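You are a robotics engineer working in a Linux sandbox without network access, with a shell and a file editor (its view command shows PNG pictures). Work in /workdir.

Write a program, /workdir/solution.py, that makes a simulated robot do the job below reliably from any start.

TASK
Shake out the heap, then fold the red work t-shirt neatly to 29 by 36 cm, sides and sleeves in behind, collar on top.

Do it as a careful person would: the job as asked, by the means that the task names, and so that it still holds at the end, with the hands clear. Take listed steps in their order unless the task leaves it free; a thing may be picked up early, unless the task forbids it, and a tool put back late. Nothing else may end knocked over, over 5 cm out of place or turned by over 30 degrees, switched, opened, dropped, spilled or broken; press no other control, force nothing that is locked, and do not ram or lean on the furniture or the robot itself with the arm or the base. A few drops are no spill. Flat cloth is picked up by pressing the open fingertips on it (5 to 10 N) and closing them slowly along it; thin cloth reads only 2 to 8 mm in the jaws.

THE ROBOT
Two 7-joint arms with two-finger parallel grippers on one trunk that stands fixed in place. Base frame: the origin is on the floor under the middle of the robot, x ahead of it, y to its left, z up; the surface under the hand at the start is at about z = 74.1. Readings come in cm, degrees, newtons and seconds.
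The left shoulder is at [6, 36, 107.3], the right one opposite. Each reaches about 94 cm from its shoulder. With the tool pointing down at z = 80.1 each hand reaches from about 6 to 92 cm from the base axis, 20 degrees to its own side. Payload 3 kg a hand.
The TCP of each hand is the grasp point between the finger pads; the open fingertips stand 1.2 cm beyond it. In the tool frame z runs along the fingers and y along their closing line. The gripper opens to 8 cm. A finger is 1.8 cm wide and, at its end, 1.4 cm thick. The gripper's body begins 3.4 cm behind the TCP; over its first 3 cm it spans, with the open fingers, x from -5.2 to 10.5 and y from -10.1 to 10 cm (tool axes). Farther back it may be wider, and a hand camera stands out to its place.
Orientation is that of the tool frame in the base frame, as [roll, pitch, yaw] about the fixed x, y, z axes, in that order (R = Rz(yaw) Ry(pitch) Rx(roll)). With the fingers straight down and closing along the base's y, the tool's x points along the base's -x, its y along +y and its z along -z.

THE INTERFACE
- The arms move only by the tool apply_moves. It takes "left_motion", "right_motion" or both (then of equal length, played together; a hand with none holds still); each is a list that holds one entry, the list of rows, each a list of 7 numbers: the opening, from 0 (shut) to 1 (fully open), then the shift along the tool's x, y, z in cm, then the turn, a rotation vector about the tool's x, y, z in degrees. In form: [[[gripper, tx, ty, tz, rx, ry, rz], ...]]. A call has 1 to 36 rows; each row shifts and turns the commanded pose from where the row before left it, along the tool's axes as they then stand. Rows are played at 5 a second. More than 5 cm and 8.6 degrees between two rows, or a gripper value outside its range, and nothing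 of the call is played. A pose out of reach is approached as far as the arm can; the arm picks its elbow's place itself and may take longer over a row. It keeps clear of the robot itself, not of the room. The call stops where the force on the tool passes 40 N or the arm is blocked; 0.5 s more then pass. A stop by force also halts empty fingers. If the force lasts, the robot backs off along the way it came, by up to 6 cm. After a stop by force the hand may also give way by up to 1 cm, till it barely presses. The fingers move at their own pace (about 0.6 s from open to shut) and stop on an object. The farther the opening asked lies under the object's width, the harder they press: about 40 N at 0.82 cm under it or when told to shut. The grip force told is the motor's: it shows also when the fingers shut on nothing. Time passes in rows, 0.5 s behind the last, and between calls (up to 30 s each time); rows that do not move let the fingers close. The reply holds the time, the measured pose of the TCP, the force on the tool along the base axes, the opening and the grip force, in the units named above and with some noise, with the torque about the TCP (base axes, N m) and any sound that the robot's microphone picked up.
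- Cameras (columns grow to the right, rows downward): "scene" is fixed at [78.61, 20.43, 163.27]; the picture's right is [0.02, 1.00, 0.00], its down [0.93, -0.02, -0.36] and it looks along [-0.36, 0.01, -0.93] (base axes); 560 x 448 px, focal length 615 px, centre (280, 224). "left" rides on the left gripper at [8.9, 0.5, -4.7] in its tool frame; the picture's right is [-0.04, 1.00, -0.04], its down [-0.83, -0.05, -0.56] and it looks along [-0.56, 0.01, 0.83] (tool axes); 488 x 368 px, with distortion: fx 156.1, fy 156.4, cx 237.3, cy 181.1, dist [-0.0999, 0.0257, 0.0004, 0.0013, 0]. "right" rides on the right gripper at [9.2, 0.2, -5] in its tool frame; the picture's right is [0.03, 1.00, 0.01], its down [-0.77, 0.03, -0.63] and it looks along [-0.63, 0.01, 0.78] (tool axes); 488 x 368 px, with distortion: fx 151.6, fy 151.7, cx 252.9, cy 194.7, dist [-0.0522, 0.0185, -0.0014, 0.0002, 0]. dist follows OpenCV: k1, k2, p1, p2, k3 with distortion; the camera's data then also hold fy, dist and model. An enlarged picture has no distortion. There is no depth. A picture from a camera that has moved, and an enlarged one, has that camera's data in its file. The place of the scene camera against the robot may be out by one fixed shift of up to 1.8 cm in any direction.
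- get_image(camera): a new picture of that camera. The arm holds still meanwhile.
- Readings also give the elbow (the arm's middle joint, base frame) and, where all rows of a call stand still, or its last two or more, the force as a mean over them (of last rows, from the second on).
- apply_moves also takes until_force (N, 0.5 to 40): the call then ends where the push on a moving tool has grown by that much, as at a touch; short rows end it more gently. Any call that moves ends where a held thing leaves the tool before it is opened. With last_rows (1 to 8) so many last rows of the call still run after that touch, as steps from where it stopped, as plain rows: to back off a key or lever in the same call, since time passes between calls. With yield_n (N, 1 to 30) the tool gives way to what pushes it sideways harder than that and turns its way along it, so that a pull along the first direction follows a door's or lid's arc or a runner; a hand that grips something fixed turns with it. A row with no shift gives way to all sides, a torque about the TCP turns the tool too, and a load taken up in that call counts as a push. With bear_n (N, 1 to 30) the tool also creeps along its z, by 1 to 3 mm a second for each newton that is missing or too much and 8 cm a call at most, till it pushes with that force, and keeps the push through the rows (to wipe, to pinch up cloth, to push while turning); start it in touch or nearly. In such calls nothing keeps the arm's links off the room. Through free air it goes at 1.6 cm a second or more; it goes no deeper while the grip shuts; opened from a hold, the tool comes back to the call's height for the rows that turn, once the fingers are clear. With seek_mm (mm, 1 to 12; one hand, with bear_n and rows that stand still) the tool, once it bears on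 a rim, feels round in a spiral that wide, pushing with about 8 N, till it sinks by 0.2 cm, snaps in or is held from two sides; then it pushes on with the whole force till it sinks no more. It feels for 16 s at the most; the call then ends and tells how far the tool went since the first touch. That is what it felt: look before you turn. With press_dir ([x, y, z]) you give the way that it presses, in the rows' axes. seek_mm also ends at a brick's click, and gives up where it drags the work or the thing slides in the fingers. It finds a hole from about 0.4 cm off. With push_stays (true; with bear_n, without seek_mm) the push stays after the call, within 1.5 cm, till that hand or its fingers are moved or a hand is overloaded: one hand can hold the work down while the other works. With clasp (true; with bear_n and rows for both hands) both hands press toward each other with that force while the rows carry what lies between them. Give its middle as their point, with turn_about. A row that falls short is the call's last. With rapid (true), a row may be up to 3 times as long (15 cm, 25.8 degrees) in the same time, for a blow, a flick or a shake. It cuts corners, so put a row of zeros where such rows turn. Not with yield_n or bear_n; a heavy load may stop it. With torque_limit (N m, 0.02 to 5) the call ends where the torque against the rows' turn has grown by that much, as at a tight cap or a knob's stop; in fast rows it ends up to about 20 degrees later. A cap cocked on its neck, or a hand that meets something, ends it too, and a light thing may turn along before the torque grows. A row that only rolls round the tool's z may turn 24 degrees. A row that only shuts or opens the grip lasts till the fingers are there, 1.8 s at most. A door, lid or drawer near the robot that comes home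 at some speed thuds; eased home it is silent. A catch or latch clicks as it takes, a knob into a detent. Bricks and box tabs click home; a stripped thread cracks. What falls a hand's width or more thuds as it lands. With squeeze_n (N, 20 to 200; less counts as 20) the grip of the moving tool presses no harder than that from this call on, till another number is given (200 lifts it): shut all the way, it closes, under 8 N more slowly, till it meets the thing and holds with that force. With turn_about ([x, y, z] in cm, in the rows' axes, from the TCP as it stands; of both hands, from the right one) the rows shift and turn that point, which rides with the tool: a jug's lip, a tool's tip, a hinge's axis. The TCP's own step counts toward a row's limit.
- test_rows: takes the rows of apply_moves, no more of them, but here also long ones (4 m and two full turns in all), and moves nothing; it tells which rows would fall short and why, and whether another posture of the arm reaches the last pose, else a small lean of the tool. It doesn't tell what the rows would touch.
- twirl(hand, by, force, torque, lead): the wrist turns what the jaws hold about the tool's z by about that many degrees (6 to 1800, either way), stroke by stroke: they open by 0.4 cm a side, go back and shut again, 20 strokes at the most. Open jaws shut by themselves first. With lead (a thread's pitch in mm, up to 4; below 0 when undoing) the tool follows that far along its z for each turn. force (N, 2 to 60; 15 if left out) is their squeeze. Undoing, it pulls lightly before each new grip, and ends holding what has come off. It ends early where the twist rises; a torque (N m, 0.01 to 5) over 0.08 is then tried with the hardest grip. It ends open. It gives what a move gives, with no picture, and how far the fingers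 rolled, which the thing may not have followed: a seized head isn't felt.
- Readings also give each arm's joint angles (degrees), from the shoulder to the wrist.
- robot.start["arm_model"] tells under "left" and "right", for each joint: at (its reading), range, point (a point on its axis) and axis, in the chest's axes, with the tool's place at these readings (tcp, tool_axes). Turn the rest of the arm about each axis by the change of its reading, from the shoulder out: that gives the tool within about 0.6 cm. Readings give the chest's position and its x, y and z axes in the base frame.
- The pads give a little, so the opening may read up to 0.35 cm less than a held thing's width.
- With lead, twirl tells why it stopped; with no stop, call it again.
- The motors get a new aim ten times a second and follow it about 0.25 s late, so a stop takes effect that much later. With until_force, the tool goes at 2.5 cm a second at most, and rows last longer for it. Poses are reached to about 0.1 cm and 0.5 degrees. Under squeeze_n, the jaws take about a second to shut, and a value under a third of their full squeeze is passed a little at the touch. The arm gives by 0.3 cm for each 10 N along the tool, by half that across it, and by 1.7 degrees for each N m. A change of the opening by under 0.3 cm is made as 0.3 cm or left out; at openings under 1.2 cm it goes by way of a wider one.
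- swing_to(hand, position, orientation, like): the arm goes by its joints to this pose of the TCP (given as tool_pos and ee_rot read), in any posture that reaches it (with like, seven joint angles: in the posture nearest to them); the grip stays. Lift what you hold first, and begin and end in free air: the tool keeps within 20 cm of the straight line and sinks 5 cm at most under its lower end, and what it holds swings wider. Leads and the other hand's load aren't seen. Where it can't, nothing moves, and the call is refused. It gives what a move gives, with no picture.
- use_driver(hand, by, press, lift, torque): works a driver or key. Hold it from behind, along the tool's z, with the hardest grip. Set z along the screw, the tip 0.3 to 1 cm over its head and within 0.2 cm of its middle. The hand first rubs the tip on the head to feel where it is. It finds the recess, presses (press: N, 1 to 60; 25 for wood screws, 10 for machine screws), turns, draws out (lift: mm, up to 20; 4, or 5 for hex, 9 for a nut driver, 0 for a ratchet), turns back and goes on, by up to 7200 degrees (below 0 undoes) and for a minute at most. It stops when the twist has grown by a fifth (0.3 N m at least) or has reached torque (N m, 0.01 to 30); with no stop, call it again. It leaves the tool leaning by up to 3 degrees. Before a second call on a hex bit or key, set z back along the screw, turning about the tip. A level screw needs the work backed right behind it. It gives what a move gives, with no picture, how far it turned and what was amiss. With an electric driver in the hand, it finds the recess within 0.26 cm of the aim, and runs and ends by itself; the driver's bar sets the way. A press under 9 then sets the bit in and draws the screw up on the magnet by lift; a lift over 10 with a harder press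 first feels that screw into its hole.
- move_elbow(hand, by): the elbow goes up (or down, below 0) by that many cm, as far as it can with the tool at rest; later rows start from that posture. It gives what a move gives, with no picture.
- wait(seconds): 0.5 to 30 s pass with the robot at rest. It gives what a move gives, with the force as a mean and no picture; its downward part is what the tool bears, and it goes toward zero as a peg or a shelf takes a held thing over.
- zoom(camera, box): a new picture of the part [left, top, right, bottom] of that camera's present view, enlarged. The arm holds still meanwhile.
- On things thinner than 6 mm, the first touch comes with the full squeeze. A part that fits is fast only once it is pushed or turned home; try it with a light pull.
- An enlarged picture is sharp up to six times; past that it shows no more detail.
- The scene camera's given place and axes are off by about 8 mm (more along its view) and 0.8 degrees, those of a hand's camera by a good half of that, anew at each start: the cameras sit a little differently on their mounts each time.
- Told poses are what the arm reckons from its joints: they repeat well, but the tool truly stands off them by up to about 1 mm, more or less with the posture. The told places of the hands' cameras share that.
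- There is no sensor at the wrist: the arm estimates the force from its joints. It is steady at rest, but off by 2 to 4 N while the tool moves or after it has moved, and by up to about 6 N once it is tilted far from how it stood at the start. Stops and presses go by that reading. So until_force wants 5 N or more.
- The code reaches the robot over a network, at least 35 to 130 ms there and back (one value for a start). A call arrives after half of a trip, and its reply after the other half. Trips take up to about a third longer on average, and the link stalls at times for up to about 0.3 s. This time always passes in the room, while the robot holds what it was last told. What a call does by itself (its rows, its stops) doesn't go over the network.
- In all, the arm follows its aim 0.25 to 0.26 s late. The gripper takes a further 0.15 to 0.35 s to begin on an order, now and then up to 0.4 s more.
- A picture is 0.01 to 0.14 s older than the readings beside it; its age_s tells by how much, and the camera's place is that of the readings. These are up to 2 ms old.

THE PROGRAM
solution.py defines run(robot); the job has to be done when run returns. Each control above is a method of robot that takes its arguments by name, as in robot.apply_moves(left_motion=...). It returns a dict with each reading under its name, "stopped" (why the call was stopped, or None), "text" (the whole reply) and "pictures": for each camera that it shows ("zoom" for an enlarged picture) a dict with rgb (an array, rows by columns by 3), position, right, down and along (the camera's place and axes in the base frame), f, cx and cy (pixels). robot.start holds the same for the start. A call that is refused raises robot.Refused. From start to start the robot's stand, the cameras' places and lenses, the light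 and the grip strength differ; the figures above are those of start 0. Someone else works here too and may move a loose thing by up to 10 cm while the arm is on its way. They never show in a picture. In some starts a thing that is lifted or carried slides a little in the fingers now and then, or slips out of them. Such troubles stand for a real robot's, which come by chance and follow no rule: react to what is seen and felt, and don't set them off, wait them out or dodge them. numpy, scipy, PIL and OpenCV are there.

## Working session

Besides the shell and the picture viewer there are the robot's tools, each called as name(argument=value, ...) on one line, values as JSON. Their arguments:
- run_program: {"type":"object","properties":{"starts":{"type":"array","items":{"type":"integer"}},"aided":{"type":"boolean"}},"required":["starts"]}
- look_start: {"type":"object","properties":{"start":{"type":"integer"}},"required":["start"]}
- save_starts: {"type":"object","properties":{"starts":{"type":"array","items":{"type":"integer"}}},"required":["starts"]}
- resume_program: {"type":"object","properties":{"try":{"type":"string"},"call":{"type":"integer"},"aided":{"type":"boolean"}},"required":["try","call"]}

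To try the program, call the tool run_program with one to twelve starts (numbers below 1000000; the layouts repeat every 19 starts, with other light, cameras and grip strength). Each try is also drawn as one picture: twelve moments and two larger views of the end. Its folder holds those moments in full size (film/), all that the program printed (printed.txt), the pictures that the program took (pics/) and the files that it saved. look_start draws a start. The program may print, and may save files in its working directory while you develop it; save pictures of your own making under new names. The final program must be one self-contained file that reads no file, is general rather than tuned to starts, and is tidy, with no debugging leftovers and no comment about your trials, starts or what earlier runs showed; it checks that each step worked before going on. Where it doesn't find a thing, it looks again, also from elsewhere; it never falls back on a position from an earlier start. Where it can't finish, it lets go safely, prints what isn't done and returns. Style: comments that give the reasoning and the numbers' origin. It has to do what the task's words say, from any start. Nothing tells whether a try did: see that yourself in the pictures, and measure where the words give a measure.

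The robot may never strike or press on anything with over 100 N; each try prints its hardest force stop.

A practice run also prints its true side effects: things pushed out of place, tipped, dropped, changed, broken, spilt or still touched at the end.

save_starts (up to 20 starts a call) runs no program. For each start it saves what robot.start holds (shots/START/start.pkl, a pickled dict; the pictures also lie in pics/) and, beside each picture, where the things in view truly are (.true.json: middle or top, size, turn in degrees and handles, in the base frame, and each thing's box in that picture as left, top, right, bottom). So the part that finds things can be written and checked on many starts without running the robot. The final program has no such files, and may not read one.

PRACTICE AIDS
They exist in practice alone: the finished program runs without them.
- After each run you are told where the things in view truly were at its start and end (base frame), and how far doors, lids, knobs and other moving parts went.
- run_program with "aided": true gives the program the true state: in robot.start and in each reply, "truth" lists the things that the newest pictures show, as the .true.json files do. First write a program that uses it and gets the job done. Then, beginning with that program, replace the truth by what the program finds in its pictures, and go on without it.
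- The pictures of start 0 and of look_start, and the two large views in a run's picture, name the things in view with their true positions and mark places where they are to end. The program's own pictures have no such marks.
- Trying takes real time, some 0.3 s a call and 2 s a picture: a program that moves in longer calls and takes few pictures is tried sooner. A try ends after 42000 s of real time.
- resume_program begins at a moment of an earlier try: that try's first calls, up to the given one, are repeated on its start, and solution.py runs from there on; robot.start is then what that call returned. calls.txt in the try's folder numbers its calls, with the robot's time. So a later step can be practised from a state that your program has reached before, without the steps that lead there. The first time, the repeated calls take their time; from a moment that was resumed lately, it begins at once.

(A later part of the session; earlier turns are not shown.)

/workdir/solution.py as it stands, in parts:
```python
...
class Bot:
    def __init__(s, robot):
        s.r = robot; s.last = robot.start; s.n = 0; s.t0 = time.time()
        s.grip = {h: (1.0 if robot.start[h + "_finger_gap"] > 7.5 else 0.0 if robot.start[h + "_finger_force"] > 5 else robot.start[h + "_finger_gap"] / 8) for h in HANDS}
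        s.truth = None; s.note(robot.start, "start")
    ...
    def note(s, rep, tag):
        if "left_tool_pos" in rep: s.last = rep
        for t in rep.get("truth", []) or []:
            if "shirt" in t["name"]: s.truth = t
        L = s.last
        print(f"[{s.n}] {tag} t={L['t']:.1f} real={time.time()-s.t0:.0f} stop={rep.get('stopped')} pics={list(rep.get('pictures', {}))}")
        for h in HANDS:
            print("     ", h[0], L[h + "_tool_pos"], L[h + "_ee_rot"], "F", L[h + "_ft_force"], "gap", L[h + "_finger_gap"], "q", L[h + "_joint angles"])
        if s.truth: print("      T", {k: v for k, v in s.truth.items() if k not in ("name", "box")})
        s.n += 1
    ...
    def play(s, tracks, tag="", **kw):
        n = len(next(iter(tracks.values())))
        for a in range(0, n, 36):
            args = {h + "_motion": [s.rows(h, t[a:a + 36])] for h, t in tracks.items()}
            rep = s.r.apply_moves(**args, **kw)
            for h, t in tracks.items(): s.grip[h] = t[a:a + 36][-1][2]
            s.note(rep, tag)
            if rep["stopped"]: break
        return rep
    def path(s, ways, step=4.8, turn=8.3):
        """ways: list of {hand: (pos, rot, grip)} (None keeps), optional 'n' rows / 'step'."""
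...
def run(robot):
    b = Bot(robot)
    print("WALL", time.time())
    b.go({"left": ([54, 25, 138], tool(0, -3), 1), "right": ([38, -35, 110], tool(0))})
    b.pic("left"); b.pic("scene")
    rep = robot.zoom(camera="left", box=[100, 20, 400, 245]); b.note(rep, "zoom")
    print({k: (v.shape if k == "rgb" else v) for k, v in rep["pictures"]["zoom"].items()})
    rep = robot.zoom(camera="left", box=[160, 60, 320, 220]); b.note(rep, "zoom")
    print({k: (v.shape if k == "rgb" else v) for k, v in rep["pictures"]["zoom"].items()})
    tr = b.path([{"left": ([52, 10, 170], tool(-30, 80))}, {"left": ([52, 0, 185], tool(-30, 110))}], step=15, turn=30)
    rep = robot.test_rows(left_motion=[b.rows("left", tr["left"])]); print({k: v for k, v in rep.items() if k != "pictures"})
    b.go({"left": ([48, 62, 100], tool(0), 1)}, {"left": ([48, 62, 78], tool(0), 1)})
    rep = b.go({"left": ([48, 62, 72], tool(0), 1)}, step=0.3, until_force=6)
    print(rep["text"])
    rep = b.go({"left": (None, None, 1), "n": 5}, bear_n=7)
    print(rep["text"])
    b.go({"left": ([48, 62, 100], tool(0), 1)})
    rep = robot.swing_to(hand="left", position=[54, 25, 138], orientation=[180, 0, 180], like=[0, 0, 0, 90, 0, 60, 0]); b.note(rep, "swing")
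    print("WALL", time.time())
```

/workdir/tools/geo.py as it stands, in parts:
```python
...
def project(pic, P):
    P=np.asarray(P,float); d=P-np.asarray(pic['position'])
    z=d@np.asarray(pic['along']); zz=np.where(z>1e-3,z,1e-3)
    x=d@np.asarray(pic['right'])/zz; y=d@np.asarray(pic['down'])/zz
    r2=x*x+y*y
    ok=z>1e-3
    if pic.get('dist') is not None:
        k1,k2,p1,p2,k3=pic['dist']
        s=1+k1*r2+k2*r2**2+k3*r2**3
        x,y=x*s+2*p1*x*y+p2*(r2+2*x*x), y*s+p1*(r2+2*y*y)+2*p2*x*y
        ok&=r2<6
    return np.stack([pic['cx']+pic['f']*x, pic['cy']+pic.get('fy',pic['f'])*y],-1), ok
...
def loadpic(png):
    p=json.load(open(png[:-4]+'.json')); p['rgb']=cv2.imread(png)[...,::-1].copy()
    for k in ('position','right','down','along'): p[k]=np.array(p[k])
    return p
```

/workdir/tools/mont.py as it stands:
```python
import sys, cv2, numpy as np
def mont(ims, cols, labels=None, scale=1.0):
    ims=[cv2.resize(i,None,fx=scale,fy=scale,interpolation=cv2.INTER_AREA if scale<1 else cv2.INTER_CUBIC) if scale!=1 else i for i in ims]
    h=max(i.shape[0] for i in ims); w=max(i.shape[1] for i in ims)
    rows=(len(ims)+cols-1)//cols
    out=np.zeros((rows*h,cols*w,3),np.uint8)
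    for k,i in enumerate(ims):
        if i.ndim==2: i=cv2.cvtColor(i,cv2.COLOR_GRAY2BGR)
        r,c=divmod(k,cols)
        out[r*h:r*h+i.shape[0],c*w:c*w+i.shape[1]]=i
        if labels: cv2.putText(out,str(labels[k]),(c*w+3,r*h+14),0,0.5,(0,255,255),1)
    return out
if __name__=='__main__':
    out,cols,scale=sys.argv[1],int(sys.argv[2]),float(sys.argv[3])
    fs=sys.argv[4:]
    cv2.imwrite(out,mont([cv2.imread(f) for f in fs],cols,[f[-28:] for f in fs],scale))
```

View /workdir/view/a.png

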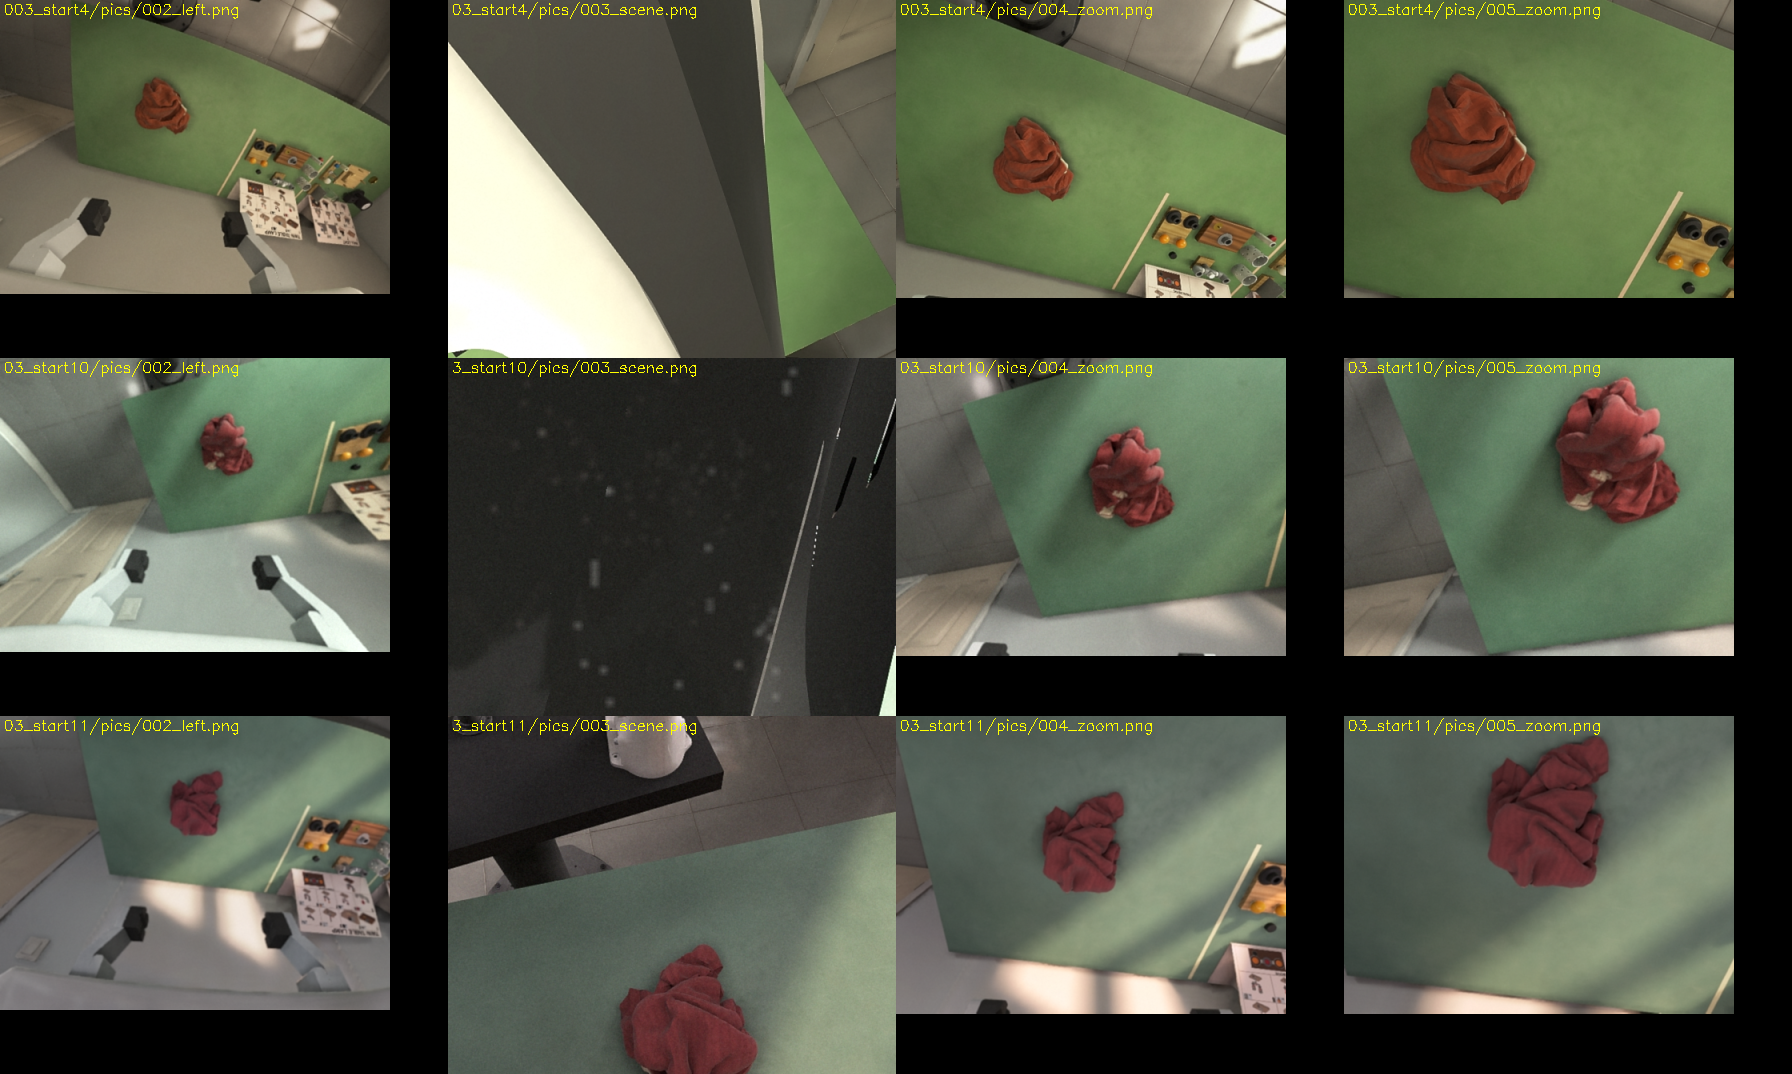

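```bash
cd /workdir && mkdir -p src && cat > src/a_core.py <<'E'
import cv2
import numpy as np
from scipy import ndimage, optimize
from scipy.spatial.transform import Rotation

HANDS = ("left", "right")
SHOULDER = {"left": np.array([6.0, 36.0, 107.3]), "right": np.array([6.0, -36.0, 107.3])}
NOMINAL_TOP = 74.1      # told height of the table; the true one is felt at the start
TIP = 1.2               # the fingertips stand this far beyond the TCP
JAW = 8.0               # full opening
PX = 4.0                # pixels per cm in the top views


class GiveUp(Exception):
    """The job can't be carried on; the text says what is not done."""


# ---------------------------------------------------------------- geometry

def turn(axis, degrees):
    return Rotation.from_euler(axis, degrees, degrees=True).as_matrix()


def unit(v):
    return np.asarray(v, float) / max(np.linalg.norm(v), 1e-9)


def heading(v):
    return float(np.degrees(np.arctan2(v[1], v[0])))


def along(degrees):
    return np.array([np.cos(np.radians(degrees)), np.sin(np.radians(degrees))])


def wrap(degrees, period=360.0):
    return (degrees + period / 2) % period - period / 2


def tool(yaw=0.0, lean=0.0, toward=None):
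    """Tool axes: fingers down, closing across the heading `yaw`, the camera behind them,
    and then the fingertips swung out by `lean` toward a heading (`yaw` if none is given)."""
    toward = yaw if toward is None else toward
    return turn("z", toward) @ turn("y", -lean) @ turn("z", yaw - toward) @ np.diag([-1.0, 1.0, -1.0])


class Frame:
    """Axes of the table: origin at the front right corner of its top, x into its depth,
    y along its front edge to the left, z up. All planning is done in these axes."""

    def __init__(self, origin, yaw):
        self.origin, self.axes = np.array(origin, float), turn("z", yaw)

    def to_base(self, p):
        return np.asarray(p, float) @ self.axes.T + self.origin

    def from_base(self, p):
        return (np.asarray(p, float) - self.origin) @ self.axes


# ---------------------------------------------------------------- pictures

def project(camera, points):
    """Pixels of base-frame points; points that the lens can't show land outside the picture."""
    d = np.asarray(points, float) - camera["position"]
    depth = np.maximum(d @ camera["along"], 1e-3)
    x, y = d @ camera["right"] / depth, d @ camera["down"] / depth
    r2 = np.minimum(x * x + y * y, 9.0)
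    k1, k2, p1, p2, k3 = (0,) * 5 if camera.get("dist") is None else camera["dist"]
    radial = 1 + k1 * r2 + k2 * r2 ** 2 + k3 * r2 ** 3
    x, y = (x * radial + 2 * p1 * x * y + p2 * (r2 + 2 * x * x),
            y * radial + p1 * (r2 + 2 * y * y) + 2 * p2 * x * y)
    pixels = np.stack([camera["cx"] + camera["f"] * x - 0.5,
                       camera["cy"] + camera.get("fy", camera["f"]) * y - 0.5], -1)
    pixels[r2 >= 9.0] = -100
    return pixels


def sample(picture, points):
    """The picture's colours at a grid of base-frame points, and which of them it shows."""
    pixels = project(picture, points).astype(np.float32)
    rows, columns = picture["rgb"].shape[:2]
    seen = (pixels >= 0).all(-1) & (pixels[..., 0] <= columns - 1) & (pixels[..., 1] <= rows - 1)
    rgb = cv2.remap(np.ascontiguousarray(picture["rgb"]), pixels[..., 0], pixels[..., 1], cv2.INTER_LINEAR,
                    borderMode=cv2.BORDER_REPLICATE)
    return rgb, seen


def chroma(rgb):
    """Redness and greenness as log ratios: shade drops out, and a colour cast is a mere offset."""
    log = np.log(cv2.GaussianBlur(rgb.astype(np.float32), (0, 0), 0.8) + 4.0)
    return np.stack([log[..., 0] - log[..., 1], log[..., 1] - (log[..., 0] + log[..., 2]) / 2], -1)


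def disc(radius_cm):
    size = 2 * int(round(radius_cm * PX)) + 1
    return cv2.getStructuringElement(cv2.MORPH_ELLIPSE, (size, size))


def morph(mask, operation, radius_cm):
    return cv2.morphologyEx(mask.astype(np.uint8), operation, disc(radius_cm)) > 0


def largest(mask, weight=None):
    """The connected part of a mask with the most pixels (or the most weight)."""
    labels, count = ndimage.label(mask)
    if count == 0:
        return mask
    sums = ndimage.sum(mask if weight is None else weight, labels, np.arange(1, count + 1))
    return labels == 1 + np.argmax(sums)


class Grid:
    """A raster over a plane, PX cells to the cm: rows along the first axis, columns along the second."""

    def __init__(self, low, high):
        self.low = np.array(low, float)
        self.x, self.y = np.meshgrid(*(np.arange(a, b, 1 / PX) for a, b in zip(low, high)), indexing="ij")
        self.shape = self.x.shape

    def level(self, z):
        return np.stack([self.x, self.y, np.full(self.shape, float(z))], -1)

    def points(self, mask):
        return np.argwhere(mask) / PX + self.low

    def at(self, image, points):
        cells = (np.asarray(points, float).reshape(-1, 2) - self.low) * PX
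        return ndimage.map_coordinates(np.asarray(image, np.float32), cells.T, order=1, mode="nearest")

    def outline(self, mask):
        contours, _ = cv2.findContours(mask.astype(np.uint8), cv2.RETR_EXTERNAL, cv2.CHAIN_APPROX_NONE)
        return max(contours, key=len)[:, 0, ::-1] / PX + self.low

    def fill(self, polygon):
        cells = np.round((np.asarray(polygon) - self.low)[:, ::-1] * PX).astype(np.int32)
        return cv2.fillPoly(np.zeros(self.shape, np.uint8), [cells], 1) > 0


# ---------------------------------------------------------------- arms

class Arms:
    """Moves the hands through poses given in the table's axes."""

    def __init__(self, robot):
        self.robot, self.state = robot, robot.start
        self.frame = Frame([0, 0, NOMINAL_TOP], 0.0)
        self.opening = {hand: JAW for hand in HANDS}

    def call(self, name, **arguments):
        reply = getattr(self.robot, name)(**arguments)
        self.state = {**self.state, **reply}        # a one-handed call tells of that hand alone
        return reply

    def position(self, hand):
        return self.frame.from_base(self.state[hand + "_tool_pos"])

    def axes(self, hand):
        return self.frame.axes.T @ turn("xyz", self.state[hand + "_ee_rot"])

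    def gap(self, hand):
        return self.state[hand + "_finger_gap"]

    def outward(self, hand, point):
        """Heading from the hand's shoulder to a point."""
        return heading(np.asarray(point)[:2] - self.frame.from_base(SHOULDER[hand])[:2])

    def spare_reach(self, hand, point, axes):
        """How many cm the arm has left at a pose. From arm_model: the wrist lies 20.7 cm behind the
        TCP and 8.8 cm to the side, and 71.9 cm from the shoulder when the arm is quite straight."""
        d = np.asarray(point) - 20.7 * axes[:, 2] - self.frame.from_base(SHOULDER[hand])
        axial = d @ axes[:, 2]
        return 70.0 - np.hypot(axial, np.linalg.norm(d - axial * axes[:, 2]) - 8.8)

    def track(self, waypoints, step):
        """One pose a row for each hand named. A waypoint maps a hand to a dict with any of
        at, axes and opening; it may also set its own step (cm a row) and least number of rows."""
        now = {hand: dict(at=self.position(hand), axes=self.axes(hand), opening=self.opening[hand])
               for hand in HANDS if any(hand in waypoint for waypoint in waypoints)}
        poses = {hand: [] for hand in now}
        for waypoint in waypoints:
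            goal = {hand: {**now[hand], **waypoint.get(hand, {})} for hand in now}
            shift = {hand: np.asarray(goal[hand]["at"], float) - now[hand]["at"] for hand in now}
            spin = {hand: Rotation.from_matrix(now[hand]["axes"].T @ goal[hand]["axes"]).as_rotvec() for hand in now}
            # The interface allows 8.6 degrees for each 5 cm of a row: a radian weighs as 34 cm.
            length = max(max(np.linalg.norm(shift[hand]), 34 * np.linalg.norm(spin[hand])) for hand in now)
            count = max(waypoint.get("rows", 1), int(np.ceil(length / waypoint.get("step", step))))
            for hand in now:
                poses[hand] += [(now[hand]["at"] + shift[hand] * k / count,
                                 now[hand]["axes"] @ Rotation.from_rotvec(spin[hand] * k / count).as_matrix(),
                                 goal[hand]["opening"]) for k in range(1, count + 1)]
            now = goal
        return poses

    def rows(self, hand, poses):
        at, axes, rows = self.position(hand), self.axes(hand), []
        for next_at, next_axes, opening in poses:
            spin = Rotation.from_matrix(axes.T @ next_axes).as_rotvec(degrees=True)
            rows.append(np.round([opening / JAW, *(axes.T @ (next_at - at)), *spin], 4).tolist())
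            at, axes = next_at, next_axes
        return rows

    def move(self, *waypoints, step=4.8, **options):
        """Plays the waypoints, 36 rows a call. Returns why it was stopped, or None."""
        poses = self.track(waypoints, step)
        for first in range(0, len(next(iter(poses.values()))), 36):
            rows = {hand: self.rows(hand, poses[hand][first:first + 36]) for hand in poses}
            table = np.concatenate(list(rows.values()))
            rapid = (np.linalg.norm(table[:, 1:4], axis=1).max() > 4.99
                     or np.linalg.norm(table[:, 4:], axis=1).max() > 8.55)
            reply = self.call("apply_moves", **{hand + "_motion": [rows[hand]] for hand in rows},
                              **options, **({"rapid": True} if rapid else {}))
            for hand in rows:
                self.opening[hand] = rows[hand][-1][0] * JAW
            if reply["stopped"]:
                return reply["stopped"]
        return None

    def swing(self, hand, at, axes):
        """Takes an empty hand to a pose by its joints, into the plain elbow-up posture.
        That also undoes whatever the elbow has drifted to during earlier rows."""
        at, axes = self.frame.to_base(at), self.frame.axes @ axes
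        outward = heading(at - SHOULDER[hand])
        sign = -1 if hand == "left" else 1          # the arms are mirror images
        roll = wrap(-sign * (heading(axes[:, 1]) - 90 - outward) + 45) - 45     # its range is -209 to 119
        self.call("swing_to", hand=hand, position=at.tolist(), like=[sign * outward, 0, 0, 110, 0, 60, roll],
                  orientation=Rotation.from_matrix(axes).as_euler("xyz", degrees=True).tolist())
E
cat > src/b_eyes.py <<'E'


# ---------------------------------------------------------------- seeing

RED = 0.28      # redness over grey: the shirt has 0.5 to 0.9, the mat -0.15 or less, walls and floor under 0.15


class View:
    """The table from above: its colours, the shirt's outline and the pale print on it."""

    def __init__(self, grid, rgb, cloth, pale):
        self.grid, self.rgb, self.cloth, self.pale = grid, rgb, cloth, pale
        self.points = grid.points(cloth)
        self.area = len(self.points) / PX ** 2
        # Distance to the outline in cm: above 0 on the cloth, below 0 off it.
        self.depth = (ndimage.distance_transform_edt(cloth) - ndimage.distance_transform_edt(~cloth)) / PX


class Eyes:
    """The hands' cameras. The fixed camera shows only a part of the table and is often behind an arm."""

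    def __init__(self, arms):
        self.arms, self.mount, self.grey = arms, {}, {}
        for hand in HANDS:
            picture = arms.state["pictures"][hand]
            axes = turn("xyz", arms.state[hand + "_ee_rot"])
            self.mount[hand] = {**picture, **{key: np.asarray(picture[key]) @ axes for key in ("right", "down", "along")},
                                "position": (np.asarray(picture["position"]) - arms.state[hand + "_tool_pos"]) @ axes}
            # The white gripper fills the picture's lowest rows: it tells this camera's colour cast.
            self.grey[hand] = np.median(chroma(picture["rgb"])[-15:, 100:-100], axis=(0, 1))
        self.deep = self.clutter = self.grid = None

    def camera(self, hand):
        """The hand's camera as it stands now, in the base frame."""
        axes, mount = turn("xyz", self.arms.state[hand + "_ee_rot"]), self.mount[hand]
        return {**mount, **{key: axes @ mount[key] for key in ("right", "down", "along")},
                "position": axes @ mount["position"] + self.arms.state[hand + "_tool_pos"]}

    def colours(self, hand, points):
        """Takes an enlarged picture of a grid of points: their colours, chroma over grey, and which are seen."""
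        points = self.arms.frame.to_base(points)
        size = np.array(self.mount[hand]["rgb"].shape[1::-1])
        pixels = project(self.camera(hand), points[::8, ::8]).reshape(-1, 2)
        pixels = pixels[((pixels >= 0) & (pixels < size)).all(1)]
        box = [*np.maximum(pixels.min(0) - 6, 0), *np.minimum(pixels.max(0) + 6, size)] if len(pixels) > 20 else [0, 0, *size]
        picture = self.arms.call("zoom", camera=hand, box=[int(b) for b in box])["pictures"]["zoom"]
        rgb, seen = sample(picture, points)
        return rgb, chroma(rgb) - self.grey[hand], seen

    def survey(self):
        """Finds the table's edges and the corner where other things stand, and sets the table's axes.
        Returns False if no heap on a mat is in view."""
        grid = Grid((5, -55), (135, 125))
        _, tint, seen = self.colours("left", grid.level(0))
        heap = largest(morph(seen & (tint[..., 0] > RED), cv2.MORPH_OPEN, 2.0))
        if heap.sum() < 150 * PX ** 2:
            return False
        near = morph(heap, cv2.MORPH_DILATE, 5.0)
        mat = np.median(tint[morph(near, cv2.MORPH_DILATE, 8.0) & ~near], axis=0)
        likeness = np.where(near, 1, np.clip(tint @ mat / (mat @ mat), 0, 1) * seen)
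        middle = grid.points(heap).mean(0)

        # Turned the right way, the mat's edges are the sharpest steps in the means of rows and columns.
        local = Grid((-62, -62), (62, 62))
        ticks, band, best = local.x[:, 0], np.abs(local.x[:, 0]) < 22, None
        for yaw in np.arange(-25, 25.1, 0.5):
            axes = turn("z", yaw)[:2, :2]
            steps = []
            for x, y in ((local.x[:, band][:, ::4], local.y[:, band][:, ::4]), (local.x[band][::4].T, local.y[band][::4].T)):
                profile = grid.at(likeness, np.stack([x, y], -1) @ axes.T + middle).reshape(x.shape).mean(1)
                steps.append(ndimage.gaussian_filter1d(profile, 2.0, order=1))
            edges = [steps[0] * (ticks < 0), steps[1] * (ticks < 0), -steps[0] * (ticks > 0)]
            score = sum(edge.max() for edge in edges)
            if best is None or score > best[0]:
                best = score, yaw, axes, [ticks[edge.argmax()] for edge in edges]
        _, yaw, axes, (front, right, back) = best
        corner = middle + axes @ [front, right]
        self.deep = back - front

        # Whatever else is on the table stands at the back left; keep the front right corner of that area.
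        other = (grid.points(morph(seen & (likeness < 0.4), cv2.MORPH_OPEN, 1.0)) - corner) @ axes
        other = other[(other[:, 0] > 5) & (other[:, 0] < self.deep - 5) & (other[:, 1] > 25 - right)]
        self.clutter = other.min(0) if len(other) else np.array([self.deep, 120.0])
        self.arms.frame = Frame([*corner, NOMINAL_TOP], yaw)
        self.grid = Grid((-12, -12), (self.deep + 2, 130))
        return True

    def top_view(self, hand="left", grid=None):
        """What lies on the table, as that hand sees it from where it is."""
        grid = grid or self.grid
        rgb, tint, seen = self.colours(hand, grid.level(0.5))
        free = seen & (grid.x < self.deep) & ~((grid.x > self.clutter[0] - 2) & (grid.y > self.clutter[1] - 2))
        red = morph(free & (tint[..., 0] > RED), cv2.MORPH_OPEN, 0.3)
        top = free & (grid.x > 1) & (grid.y > 1) & (grid.x < self.deep - 2)
        bare = top & ~morph(red, cv2.MORPH_DILATE, 2.0)
        mat = np.median(tint[bare], axis=0) if bare.any() else np.array([-0.25, 0.2])
        green = tint @ mat / (mat @ mat) > 0.5
        # The print is neither red nor green, and counts as cloth where red lies round it.
        cloth = red | (top & ~green & ndimage.binary_fill_holes(morph(red, cv2.MORPH_CLOSE, 4.0)))
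        cloth = largest(morph(cloth, cv2.MORPH_OPEN, 0.5), red)
        cloth |= ndimage.binary_fill_holes(cloth) & ~morph(green, cv2.MORPH_OPEN, 0.8)
        pale = morph(cloth, cv2.MORPH_ERODE, 0.8) & ~red
        if red.any():
            pale &= rgb[..., 1] > 1.4 * np.median(rgb[red][:, 1])
        return View(grid, rgb, cloth, pale)

    def hanging(self, hand, holder):
        """Outline points of what hangs from the other hand, on the upright plane through that hand."""
        top = self.arms.position(holder)
        sight = unit((top - self.arms.frame.from_base(self.camera(hand)["position"]))[:2])
        across = np.array([-sight[1], sight[0], 0.0])
        grid = Grid((-25, -15), (25, top[2] + 5))
        _, tint, seen = self.colours(hand, [*top[:2], 0] + grid.x[..., None] * across + grid.y[..., None] * [0, 0, 1])
        red = morph(seen & (tint[..., 0] > RED + 0.1), cv2.MORPH_OPEN, 0.5)
        points = grid.points(largest(morph(red, cv2.MORPH_CLOSE, 1.0)))
        return [*top[:2], 0] + points[:, :1] * across + points[:, 1:] * [0, 0, 1]
E
cat > src/z_debug.py <<'E'


# ================================================================ DEBUG (development only)
import time as _time, pickle as _pickle, traceback as _tb
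_T0 = _time.time(); _LOG = None; _N = [0]; _TRUTH = [None]; _V = [0]; _ARMS = [None]
def log(*a):
    global _LOG
    if _LOG is None: _LOG = open("log.txt", "w")
    with np.printoptions(precision=1, suppress=True, linewidth=200):
        print(*a, file=_LOG, flush=True)
def _r(v): return np.round(np.asarray(v, float), 1).tolist()
_call = Arms.call
def _dcall(self, name, **kw):
    _ARMS[0] = self
    who = "/".join(f.name for f in _tb.extract_stack()[-6:-1] if not f.name.startswith(("_", "<")) and f.name not in ("run", "move", "colours"))
    try:
        rep = _call(self, name, **kw)
    except Exception as e:
        log("REFUSED", name, who, e); raise
    _N[0] += 1
    s = self.state
    opts = {k: v for k, v in kw.items() if not k.endswith("motion") and k not in ("position", "orientation", "like")}
    n = [len(v[0]) for k, v in kw.items() if k.endswith("motion")]
    log(f"[{_N[0]}] {name} {who} {n} {opts} t={s['t']:.1f} real={_time.time()-_T0:.0f}", ("STOP " + rep["stopped"]) if rep.get("stopped") else "")
    extra = [l for l in rep["text"].split("\n") if not l.startswith(("t:", "left_", "right_", "chest", "left joints", "right joints", "stopped"))]
    if extra and name != "zoom": log("     TEXT", extra)
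    if name in ("apply_moves", "swing_to", "wait"):
        for h in HANDS:
            if h + "_motion" in kw or kw.get("hand") == h:
                log("     ", h[0], _r(self.position(h)), "F", s[h + "_ft_force"], "gap", s[h + "_finger_gap"], "q", [int(q) for q in s[h + "_joint angles"]])
    for t in rep.get("truth", []) or []:
        if "shirt" in t["name"]:
            d = dict(c=_r(self.frame.from_base(t["own_corners"])), neck=_r(self.frame.from_base(t["neck"])), open=t["lies_open"], top=round(t["top_z"] - self.frame.origin[2], 1),
                     **{k: v for k, v in t.items() if k not in ("own_corners", "neck", "lies_open", "top_z", "name", "box", "centre", "corners")})
            if d != _TRUTH[0]: log("      T", d)
            _TRUTH[0] = d
    return rep
Arms.call = _dcall
_tv = Eyes.top_view
def _dtv(self, *a, **k):
    v = _tv(self, *a, **k); _V[0] += 1; v.name = f"v{_V[0]:02d}_c{_N[0]}"
    log("  VIEW", v.name, "area", round(v.area), "pale", round(v.pale.sum() / PX ** 2, 1))
    _pickle.dump(dict(low=v.grid.low, shape=v.grid.shape, rgb=cv2.imencode(".png", v.rgb)[1], cloth=np.packbits(v.cloth), pale=np.packbits(v.pale), truth=_TRUTH[0],
                      origin=self.arms.frame.origin, axes=self.arms.frame.axes, deep=self.deep, clutter=self.clutter, grey=self.grey), open(v.name + ".pkl", "wb"))
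    v.im = v.rgb[..., ::-1].copy()
    cs, _ = cv2.findContours(v.cloth.astype(np.uint8), cv2.RETR_LIST, cv2.CHAIN_APPROX_NONE)
    cv2.drawContours(v.im, cs, -1, (0, 255, 255), 1)
    v.im = np.ascontiguousarray(v.im[::-1, ::-1])
    if _TRUTH[0]:
        for p, l in zip(_TRUTH[0]["c"] + [_TRUTH[0]["neck"]], ["h0", "h1", "s2", "s3", "n"]): mark(v, [p[:2]], (255, 255, 255), l)
    mark(v, [[self.deep, 0], [0, 0], [0, 130]], (255, 128, 0), line=True)
    mark(v, [[self.deep, self.clutter[1]], self.clutter, [self.clutter[0], 130]], (255, 128, 0), line=True)
    return v
Eyes.top_view = _dtv
def mark(v, pts, col=(255, 0, 255), label=None, line=False):
    if not hasattr(v, "im"): return
    px = [(int(v.grid.shape[1] - 1 - (p[1] - v.grid.low[1]) * PX), int(v.grid.shape[0] - 1 - (p[0] - v.grid.low[0]) * PX)) for p in pts]
    if line: cv2.polylines(v.im, [np.array(px, np.int32)], False, col, 1)
    else:
        for p in px: cv2.circle(v.im, p, 3, col, -1)
    if label: cv2.putText(v.im, label, (px[0][0] + 4, px[0][1] - 4), 0, 0.5, col, 1)
    cv2.imwrite(v.name + ".jpg", v.im)
_run = run
def run(robot):
    try:
        _run(robot)
    except Exception:
        log(_tb.format_exc()); print(_tb.format_exc()[-400:])
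    print("real", round(_time.time() - _T0))
E
cat > exp/e3.py <<'E'


class Job:
    def __init__(self, robot):
        self.arms = Arms(robot)
        self.eyes = Eyes(self.arms)

    def watch_pose(self):
        f = self.arms.frame
        return f.from_base([40, -52, 112]), f.axes.T @ tool(80, 62)

    def look(self):
        self.arms.swing("left", [31, 48, 64], tool(180, 22, 0))
        return self.eyes.top_view()

    def prepare(self):
        a = self.arms
        a.swing("right", *self.watch_pose())
        a.swing("left", [60, 27, 66], tool(180, 22, 0))
        assert self.eyes.survey()
        log("TABLE", a.frame.origin, heading(a.frame.axes[:, 0]), self.eyes.deep, self.eyes.clutter)
        spot = [16, 80]
        a.swing("left", [*spot, 22], tool(0))
        a.move({"left": dict(at=[*spot, 3.5])})
        a.move({"left": dict(at=[*spot, -1.5])}, step=0.3, until_force=6)
        a.frame.origin[2] += a.position("left")[2] - TIP
        log("TOP", a.frame.origin)
        a.move({"left": dict(at=[*spot, 22], opening=0)})
        log("empty gap", a.gap("left"))
        a.move({"left": dict(opening=JAW)})

    def grip_axes(self, hand, point, yaw):
        """Tool axes for a pinch that closes across the heading yaw."""
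        out = self.arms.outward(hand, point)
        for lean in (0, 5, 10, 15, 20):
            off = wrap(yaw - out, 180)
            for k in (1, 0.75, 0.5, 0.25, 0):
                axes = tool(out + off * k, lean)
                if self.arms.spare_reach(hand, [*point, TIP], axes) > 0 and (k == 1 or lean == 20):
                    return axes
        return None

    def pinch(self, grips, opening=6.0, high=22):
        a = self.arms
        for hand, (p, axes) in grips.items():
            a.swing(hand, np.array([*p, TIP]) - axes[:, 2] * 5 + [*(-8 * along(a.outward(hand, p))), high], axes)
        a.move({h: dict(at=np.array([*p, TIP]) - axes[:, 2] * 9, opening=opening) for h, (p, axes) in grips.items()},
               {h: dict(at=np.array([*p, TIP]) - axes[:, 2] * 0.9) for h, (p, axes) in grips.items()})
        a.move({**{h: {} for h in grips}, "rows": 3},
               *({h: dict(opening=o) for h in grips} for o in np.linspace(opening, 0, 5)[1:]), bear_n=7)

    def tip(self, view, direction, inset=2.5):
        s = view.points @ direction
        end = view.points[s > s.max() - 0.5].mean(0)
        end = view.points[np.argmax(s - 0.01 * np.linalg.norm(view.points - end, axis=1))]
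        near = view.points[np.linalg.norm(view.points - end, axis=1) < 6]
        inward = unit(near.mean(0) - end)
        return end + inset * inward, heading(inward)

    def hang_and_lay(self, keep):
        a = self.arms
        sh = a.frame.from_base(SHOULDER["left"])
        x = 19.0
        y = max(sh[1] - np.sqrt(57 ** 2 - (x - sh[0]) ** 2), 16)
        out = a.outward("left", [x, y])
        p = a.position("left")
        top = np.array([x, y, 98.0])
        mid = np.array([*(p[:2] * 0.4 + top[:2] * 0.6), 40])
        a.move({"left": dict(at=p + [0, 0, 4])}, {"left": dict(at=mid, axes=tool(out, 25)), "step": 10},
               {"left": dict(at=top, axes=tool(out, 85)), "step": 10})
        a.move(*[{"left": dict(at=top + [0, 0, dz])} for dz in (-14, -14, 0, 0, -14, -14, 0, 0)], step=14.5)
        pts = self.eyes.hanging("right", "left")
        low = pts[np.argmin(pts[:, 2])] if len(pts) else np.array([0, 0, 0])
        L = min(top[2] - low[2], 98)
        log("  HANG top", top, "low", low, "L", round(L, 1))
        run = min(L - 4, 108 - y)
        end = np.array([16, y + run + 2, max(L - run, 5)])
        a.move({"left": dict(at=[x, y, L], axes=tool(out, np.interp(L, [40, 98], [25, 85])))},
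               {"left": dict(at=end, axes=tool(0, 0))}, step=7)
        if not keep:
            a.move({"left": dict(at=end + [0, 1, 0], opening=JAW), "rows": 3}, {"left": dict(at=end + [0, 8, 18])}, step=8)
        return L


def run(robot):
    job = Job(robot); a = job.arms
    job.prepare()
    view = job.look()
    c = view.points.mean(0)
    best = None
    for ang in range(0, 360, 10):
        p, yaw = job.tip(view, along(ang))
        axes = job.grip_axes("left", p, yaw)
        if axes is None: continue
        score = -np.sum(np.linalg.norm(view.points - p, axis=1) < 9)
        if best is None or score > best[0]: best = score, p, axes
    _, p, axes = best
    for k in range(3):
        mark(view, [p])
        job.pinch({"left": (p, axes)})
        L = job.hang_and_lay(False)
        view = job.look()
        p, yaw = job.tip(view, np.array([0, -1.0]))
        axes = job.grip_axes("left", p, yaw)
    q, yaw2 = job.tip(view, np.array([0, 1.0]))
    mark(view, [p, q])
    job.pinch({"left": (q, job.grip_axes("left", q, yaw2)), "right": (p, job.grip_axes("right", p, yaw))})
    D = np.linalg.norm(p - q)
    log("D", D)
    yl = 90.0
    def both(x, z, lean): return {"left": dict(at=[x, yl, z], axes=tool(-30, lean, 0)), "right": dict(at=[x, yl - D, z], axes=tool(30, lean, 0))}
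    a.move({h: dict(at=a.position(h) + [0, 0, 4]) for h in HANDS}, {**both(25, 70, 40), "step": 8})
    a.move(*[both(25, 70 + dz, 40) for dz in (-14, -14, 0, 0, -14, -14, 0, 0)], step=14.5)
    a.call("get_image", camera="left"); a.call("get_image", camera="right")
    a.move(both(45, 55, 45), both(45, 35, 30), both(6, 4, 0), step=7)
    a.move({**{h: dict(at=a.position(h) + [-1, 0, 0], opening=JAW) for h in HANDS}, "rows": 3}, {h: dict(at=a.position(h) + [-4, 0, 20]) for h in HANDS}, step=8)
    a.swing("right", *job.watch_pose())
    job.look()
E
cat > tools/offline.py <<'E'
import sys, glob, pickle, os
sys.path.insert(0,'/workdir/tools')
from geo import loadpic
from mont import mont
def load_src(*names):
    g={'log':print,'mark':lambda *a,**k:None}
    exec(compile("".join(open('/workdir/'+n).read() for n in names),'src','exec'),g); return g
E
python3 - <<'E'
import sys,time; sys.path.insert(0,'tools')
from offline import *
import numpy as np, cv2
g=load_src('src/a_core.py','src/b_eyes.py')
ims=[]
for st in (4,9,10,11,16,17):
    class R:
        start=pickle.load(open(f'shots/{st}/start.pkl','rb'))
        def zoom(s,**k): return {'pictures':{'zoom':loadpic(f'runs/003_start{st}/pics/002_left.png')}}
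    a=g['Arms'](R()); e=g['Eyes'](a); t=time.time(); e.survey(); t1=time.time()
    v=e.top_view()
    print(st,a.frame.origin,g['heading'](a.frame.axes[:,0]),e.deep,e.clutter,v.area,t1-t,time.time()-t1, a.frame.from_base(g['SHOULDER']['left']).round(), a.frame.from_base(g['SHOULDER']['right']).round())
E
cat src/a_core.py src/b_eyes.py exp/e3.py src/z_debug.py > solution.py
```

```text
4 [ 24.89924775 -21.93807997  74.1       ] -10.499999999999998 77.75 [29.24010025 93.93006864] 438.6875 0.2795274257659912 0.046578407287597656 [-29.  54.  33.] [-16. -17.  33.]
9 [ 25.46596193 -22.41384813  74.1       ] -10.999999999999998 78.75 [28.92841002 94.72716268] 486.4375 0.2532944679260254 0.04589533805847168 [-30.  54.  33.] [-17. -17.  33.]
10 [ 34.96888561 -10.07182562  74.1       ] 12.499999999999998 76.75 [29.95728921 92.54791307] 474.6875 0.23587608337402344 0.04712414741516113 [-18.  51.  33.] [-34. -19.  33.]
11 [ 33.08037982 -18.83137428  74.1       ] -6.000000000000001 72.0 [24.90983904 93.02668416] 439.4375 0.23392367362976074 0.04043459892272949 [-33.  52.  33.] [-25. -20.  33.]
16 [ 32.50920961 -12.07042465  74.1       ] 9.5 78.75 [29.91868024 94.57534886] 427.8125 0.23342227935791016 0.046161651611328125 [-18.  52.  33.] [-30. -19.  33.]
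17 [ 26.17105676 -23.97682491  74.1       ] -7.499999999999999 80.0 [30.2377648 95.9977849] 457.5 0.23422551155090332 0.050583600997924805 [-28.  57.  33.] [-18. -15.  33.]
```

```bash
cd /workdir && python3 - <<'E'
s=open('src/b_eyes.py').read()
s=s.replace("pixels = project(self.camera(hand), points[::8, ::8]).reshape(-1, 2)","pixels = project({**self.camera(hand), \"dist\": None}, points[::8, ::8]).reshape(-1, 2)")
open('src/b_eyes.py','w').write(s)
E
cat src/a_core.py src/b_eyes.py exp/e3.py src/z_debug.py > solution.py; python3 -m py_compile solution.py
```

```text
(no output)
```

run_program(starts=[0,1,2,4,5,6,9,10,13,14,16,17], aided=true)

```text
start 0: the program ran to its end; ended at 152 s after 53 calls; force stops 0; side effects: none; picture: runs/004_start0/film.png
truly, at the start (base frame, cm): red work t-shirt middle [66.4, 26.1, 77.9], its own corners (two of the hem, then the upper outer ends) [[67.4, 33.2, 74.3], [67.1, 23.2, 74.3], [48.3, 28.9, 74.2], [73.8, 30.1, 74.2]], the middle of its top edge [60.5, 19.2, 74.3], 14% lying open
truly, at the end (base frame, cm): red work t-shirt middle [49.6, 30.4, 74.9], its own corners (two of the hem, then the upper outer ends) [[73.9, 49.3, 74.3], [40.5, 73.8, 74.3], [71.3, 30.0, 75.2], [53.2, -0.4, 75.0]], the middle of its top edge [45.4, 2.9, 75.5], 54% lying open
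real 1530

start 1: the program ran to its end; ended at 157 s after 53 calls; force stops 1, the hardest at 41 N; side effects: none; picture: runs/004_start1/film.png
truly, at the start (base frame, cm): red work t-shirt middle [62.9, 23.5, 78.0], its own corners (two of the hem, then the upper outer ends) [[63.1, 14.1, 74.0], [61.1, 24.7, 73.8], [74.9, 14.7, 74.8], [56.6, 17.0, 73.7]], the middle of its top edge [66.7, 34.2, 74.1], 12% lying open
truly, at the end (base frame, cm): red work t-shirt middle [49.5, 37.8, 74.2], its own corners (two of the hem, then the upper outer ends) [[37.1, -5.5, 73.8], [72.6, 22.9, 74.3], [51.2, 71.1, 74.8], [73.5, 31.6, 74.0]], the middle of its top edge [53.1, 63.4, 73.8], 58% lying open
real 1598

start 2: the program ran to its end; ended at 152 s after 53 calls; force stops 0; side effects: none; picture: runs/004_start2/film.png
truly, at the start (base frame, cm): red work t-shirt middle [69.9, 20.8, 78.2], its own corners (two of the hem, then the upper outer ends) [[70.5, 30.1, 74.2], [71.6, 19.5, 74.0], [58.7, 30.5, 75.0], [76.8, 26.7, 73.9]], the middle of its top edge [65.2, 10.4, 74.3], 12% lying open
truly, at the end (base frame, cm): red work t-shirt middle [76.9, 35.5, 75.5], its own corners (two of the hem, then the upper outer ends) [[69.4, -3.3, 74.5], [80.5, 22.3, 74.0], [82.5, 66.5, 73.9], [71.4, 22.9, 73.9]], the middle of its top edge [76.3, 56.2, 74.0], 28% lying open
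real 1572

start 4: the program ran to its end; ended at 158 s after 53 calls; force stops 0; side effects: none; picture: runs/004_start4/film.png
truly, at the start (base frame, cm): red work t-shirt middle [61.9, 14.3, 78.0], its own corners (two of the hem, then the upper outer ends) [[63.7, 6.4, 74.2], [65.6, 17.3, 74.2], [70.2, 7.1, 74.2], [56.6, 10.0, 74.1]], the middle of its top edge [70.7, 26.9, 74.4], 14% lying open
truly, at the end (base frame, cm): red work t-shirt middle [45.5, 35.5, 75.3], its own corners (two of the hem, then the upper outer ends) [[31.9, -0.9, 74.2], [70.6, 19.2, 74.2], [48.9, 53.6, 76.6], [58.6, 27.2, 74.5]], the middle of its top edge [46.0, 61.1, 74.5], 41% lying open
real 1585

start 5: the program ran to its end; ended at 153 s after 53 calls; force stops 0; side effects: none; picture: runs/004_start5/film.png
truly, at the start (base frame, cm): red work t-shirt middle [60.0, 32.1, 78.6], its own corners (two of the hem, then the upper outer ends) [[61.0, 40.0, 74.9], [64.6, 34.5, 75.0], [49.0, 41.7, 76.0], [68.0, 42.7, 74.9]], the middle of its top edge [60.0, 23.5, 75.2], 14% lying open
truly, at the end (base frame, cm): red work t-shirt middle [42.4, 46.6, 75.4], its own corners (two of the hem, then the upper outer ends) [[33.4, 8.3, 75.0], [63.9, 30.3, 75.9], [38.0, 79.5, 76.0], [69.3, 46.2, 75.2]], the middle of its top edge [43.2, 73.4, 75.0], 56% lying open
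real 1583

start 6: the program ran to its end; ended at 156 s after 53 calls; force stops 0; side effects: none; picture: runs/004_start6/film.png
truly, at the start (base frame, cm): red work t-shirt middle [62.4, 23.7, 77.1], its own corners (two of the hem, then the upper outer ends) [[65.8, 32.1, 73.4], [67.6, 21.2, 73.3], [52.7, 27.9, 74.0], [72.7, 28.7, 73.2]], the middle of its top edge [54.0, 10.8, 73.7], 14% lying open
truly, at the end (base frame, cm): red work t-shirt middle [72.1, 43.6, 74.9], its own corners (two of the hem, then the upper outer ends) [[69.5, 47.6, 76.9], [78.8, 77.0, 76.3], [84.5, 38.3, 75.9], [71.7, 15.0, 74.1]], the middle of its top edge [80.3, 28.9, 74.0], 30% lying open
real 1576

start 9: the program ran to its end; ended at 172 s after 53 calls; force stops 0; side effects: none; picture: runs/004_start9/film.png
truly, at the start (base frame, cm): red work t-shirt middle [67.9, 16.6, 79.2], its own corners (two of the hem, then the upper outer ends) [[68.8, 25.9, 75.1], [69.5, 15.2, 74.9], [57.0, 26.8, 76.0], [75.0, 22.3, 74.9]], the middle of its top edge [62.8, 6.4, 75.2], 12% lying open
truly, at the end (base frame, cm): red work t-shirt middle [53.8, 35.3, 75.8], its own corners (two of the hem, then the upper outer ends) [[43.3, 1.6, 76.1], [37.9, 10.2, 74.9], [51.9, 59.9, 76.9], [85.7, 33.7, 76.3]], the middle of its top edge [62.8, 62.5, 75.3], 59% lying open
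real 1812

start 10: the program ran to its end; ended at 155 s after 53 calls; force stops 0; side effects: none; picture: runs/004_start10/film.png
truly, at the start (base frame, cm): red work t-shirt middle [52.4, 36.6, 77.5], its own corners (two of the hem, then the upper outer ends) [[46.0, 41.0, 74.0], [51.5, 30.6, 74.8], [41.0, 39.4, 74.9], [61.8, 49.8, 73.7]], the middle of its top edge [57.1, 29.7, 73.9], 15% lying open
truly, at the end (base frame, cm): red work t-shirt middle [49.0, 42.2, 75.7], its own corners (two of the hem, then the upper outer ends) [[46.8, 23.8, 73.9], [52.6, 20.6, 73.8], [56.8, 27.3, 73.7], [37.9, 72.1, 75.9]], the middle of its top edge [44.6, 51.0, 73.8], 23% lying open
real 1623

start 13: the program ran to its end; ended at 165 s after 53 calls; force stops 0; side effects: none; picture: runs/004_start13/film.png
truly, at the start (base frame, cm): red work t-shirt middle [56.9, 38.6, 77.0], its own corners (two of the hem, then the upper outer ends) [[58.2, 25.9, 73.8], [53.5, 35.9, 73.6], [66.9, 38.7, 73.7], [50.2, 27.9, 73.5]], the middle of its top edge [51.9, 51.2, 73.5], 15% lying open; black lamp holder middle [53.6, 87.5, 76.4], turned -82.0 degrees
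truly, at the end (base frame, cm): red work t-shirt middle [44.9, 45.0, 74.1], its own corners (two of the hem, then the upper outer ends) [[37.6, 2.8, 73.6], [53.3, 33.7, 73.5], [22.4, 79.2, 74.7], [78.0, 36.6, 74.3]], the middle of its top edge [58.6, 68.6, 73.6], 67% lying open
real 1690

start 14: the program ran to its end; ended at 153 s after 53 calls; force stops 1, the hardest at 41 N; side effects: none; picture: runs/004_start14/film.png
truly, at the start (base frame, cm): red work t-shirt middle [60.6, 23.1, 77.8], its own corners (two of the hem, then the upper outer ends) [[63.2, 10.3, 74.0], [60.5, 23.6, 73.8], [72.7, 30.6, 74.5], [56.8, 13.5, 73.8]], the middle of its top edge [66.3, 34.5, 73.9], 12% lying open
truly, at the end (base frame, cm): red work t-shirt middle [53.2, 34.5, 74.4], its own corners (two of the hem, then the upper outer ends) [[35.9, -3.2, 73.8], [69.9, 26.0, 74.4], [44.6, 67.9, 76.0], [79.1, 17.1, 73.8]], the middle of its top edge [67.7, 53.6, 73.8], 53% lying open
real 1402

start 16: the program ran to its end; ended at 152 s after 53 calls; force stops 1, the hardest at 40 N; side effects: none; picture: runs/004_start16/film.png
truly, at the start (base frame, cm): red work t-shirt middle [58.3, 38.4, 78.5], its own corners (two of the hem, then the upper outer ends) [[56.0, 47.5, 74.4], [60.3, 37.7, 74.3], [44.6, 44.3, 75.3], [63.0, 46.2, 74.2]], the middle of its top edge [57.0, 27.1, 74.5], 12% lying open
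truly, at the end (base frame, cm): red work t-shirt middle [35.0, 51.1, 74.7], its own corners (two of the hem, then the upper outer ends) [[32.4, 7.5, 74.3], [64.0, 37.9, 75.6], [36.7, 84.2, 75.0], [53.0, 54.6, 74.2]], the middle of its top edge [23.2, 76.5, 74.3], 57% lying open
real 1528

start 17: the program ran to its end; ended at 145 s after 53 calls; force stops 1, the hardest at 40 N; side effects: none; picture: runs/004_start17/film.png
truly, at the start (base frame, cm): red work t-shirt middle [63.7, 19.2, 78.4], its own corners (two of the hem, then the upper outer ends) [[61.0, 8.2, 74.9], [59.6, 19.2, 74.6], [74.8, 12.7, 75.8], [54.1, 12.0, 74.6]], the middle of its top edge [65.9, 30.0, 74.8], 13% lying open
truly, at the end (base frame, cm): red work t-shirt middle [57.9, -1.7, 76.7], its own corners (two of the hem, then the upper outer ends) [[55.3, 2.1, 75.4], [57.8, 7.4, 74.7], [67.5, -9.9, 74.6], [43.3, -3.0, 74.6]], the middle of its top edge [37.1, -7.5, 75.2], 24% lying open
real 1379
```

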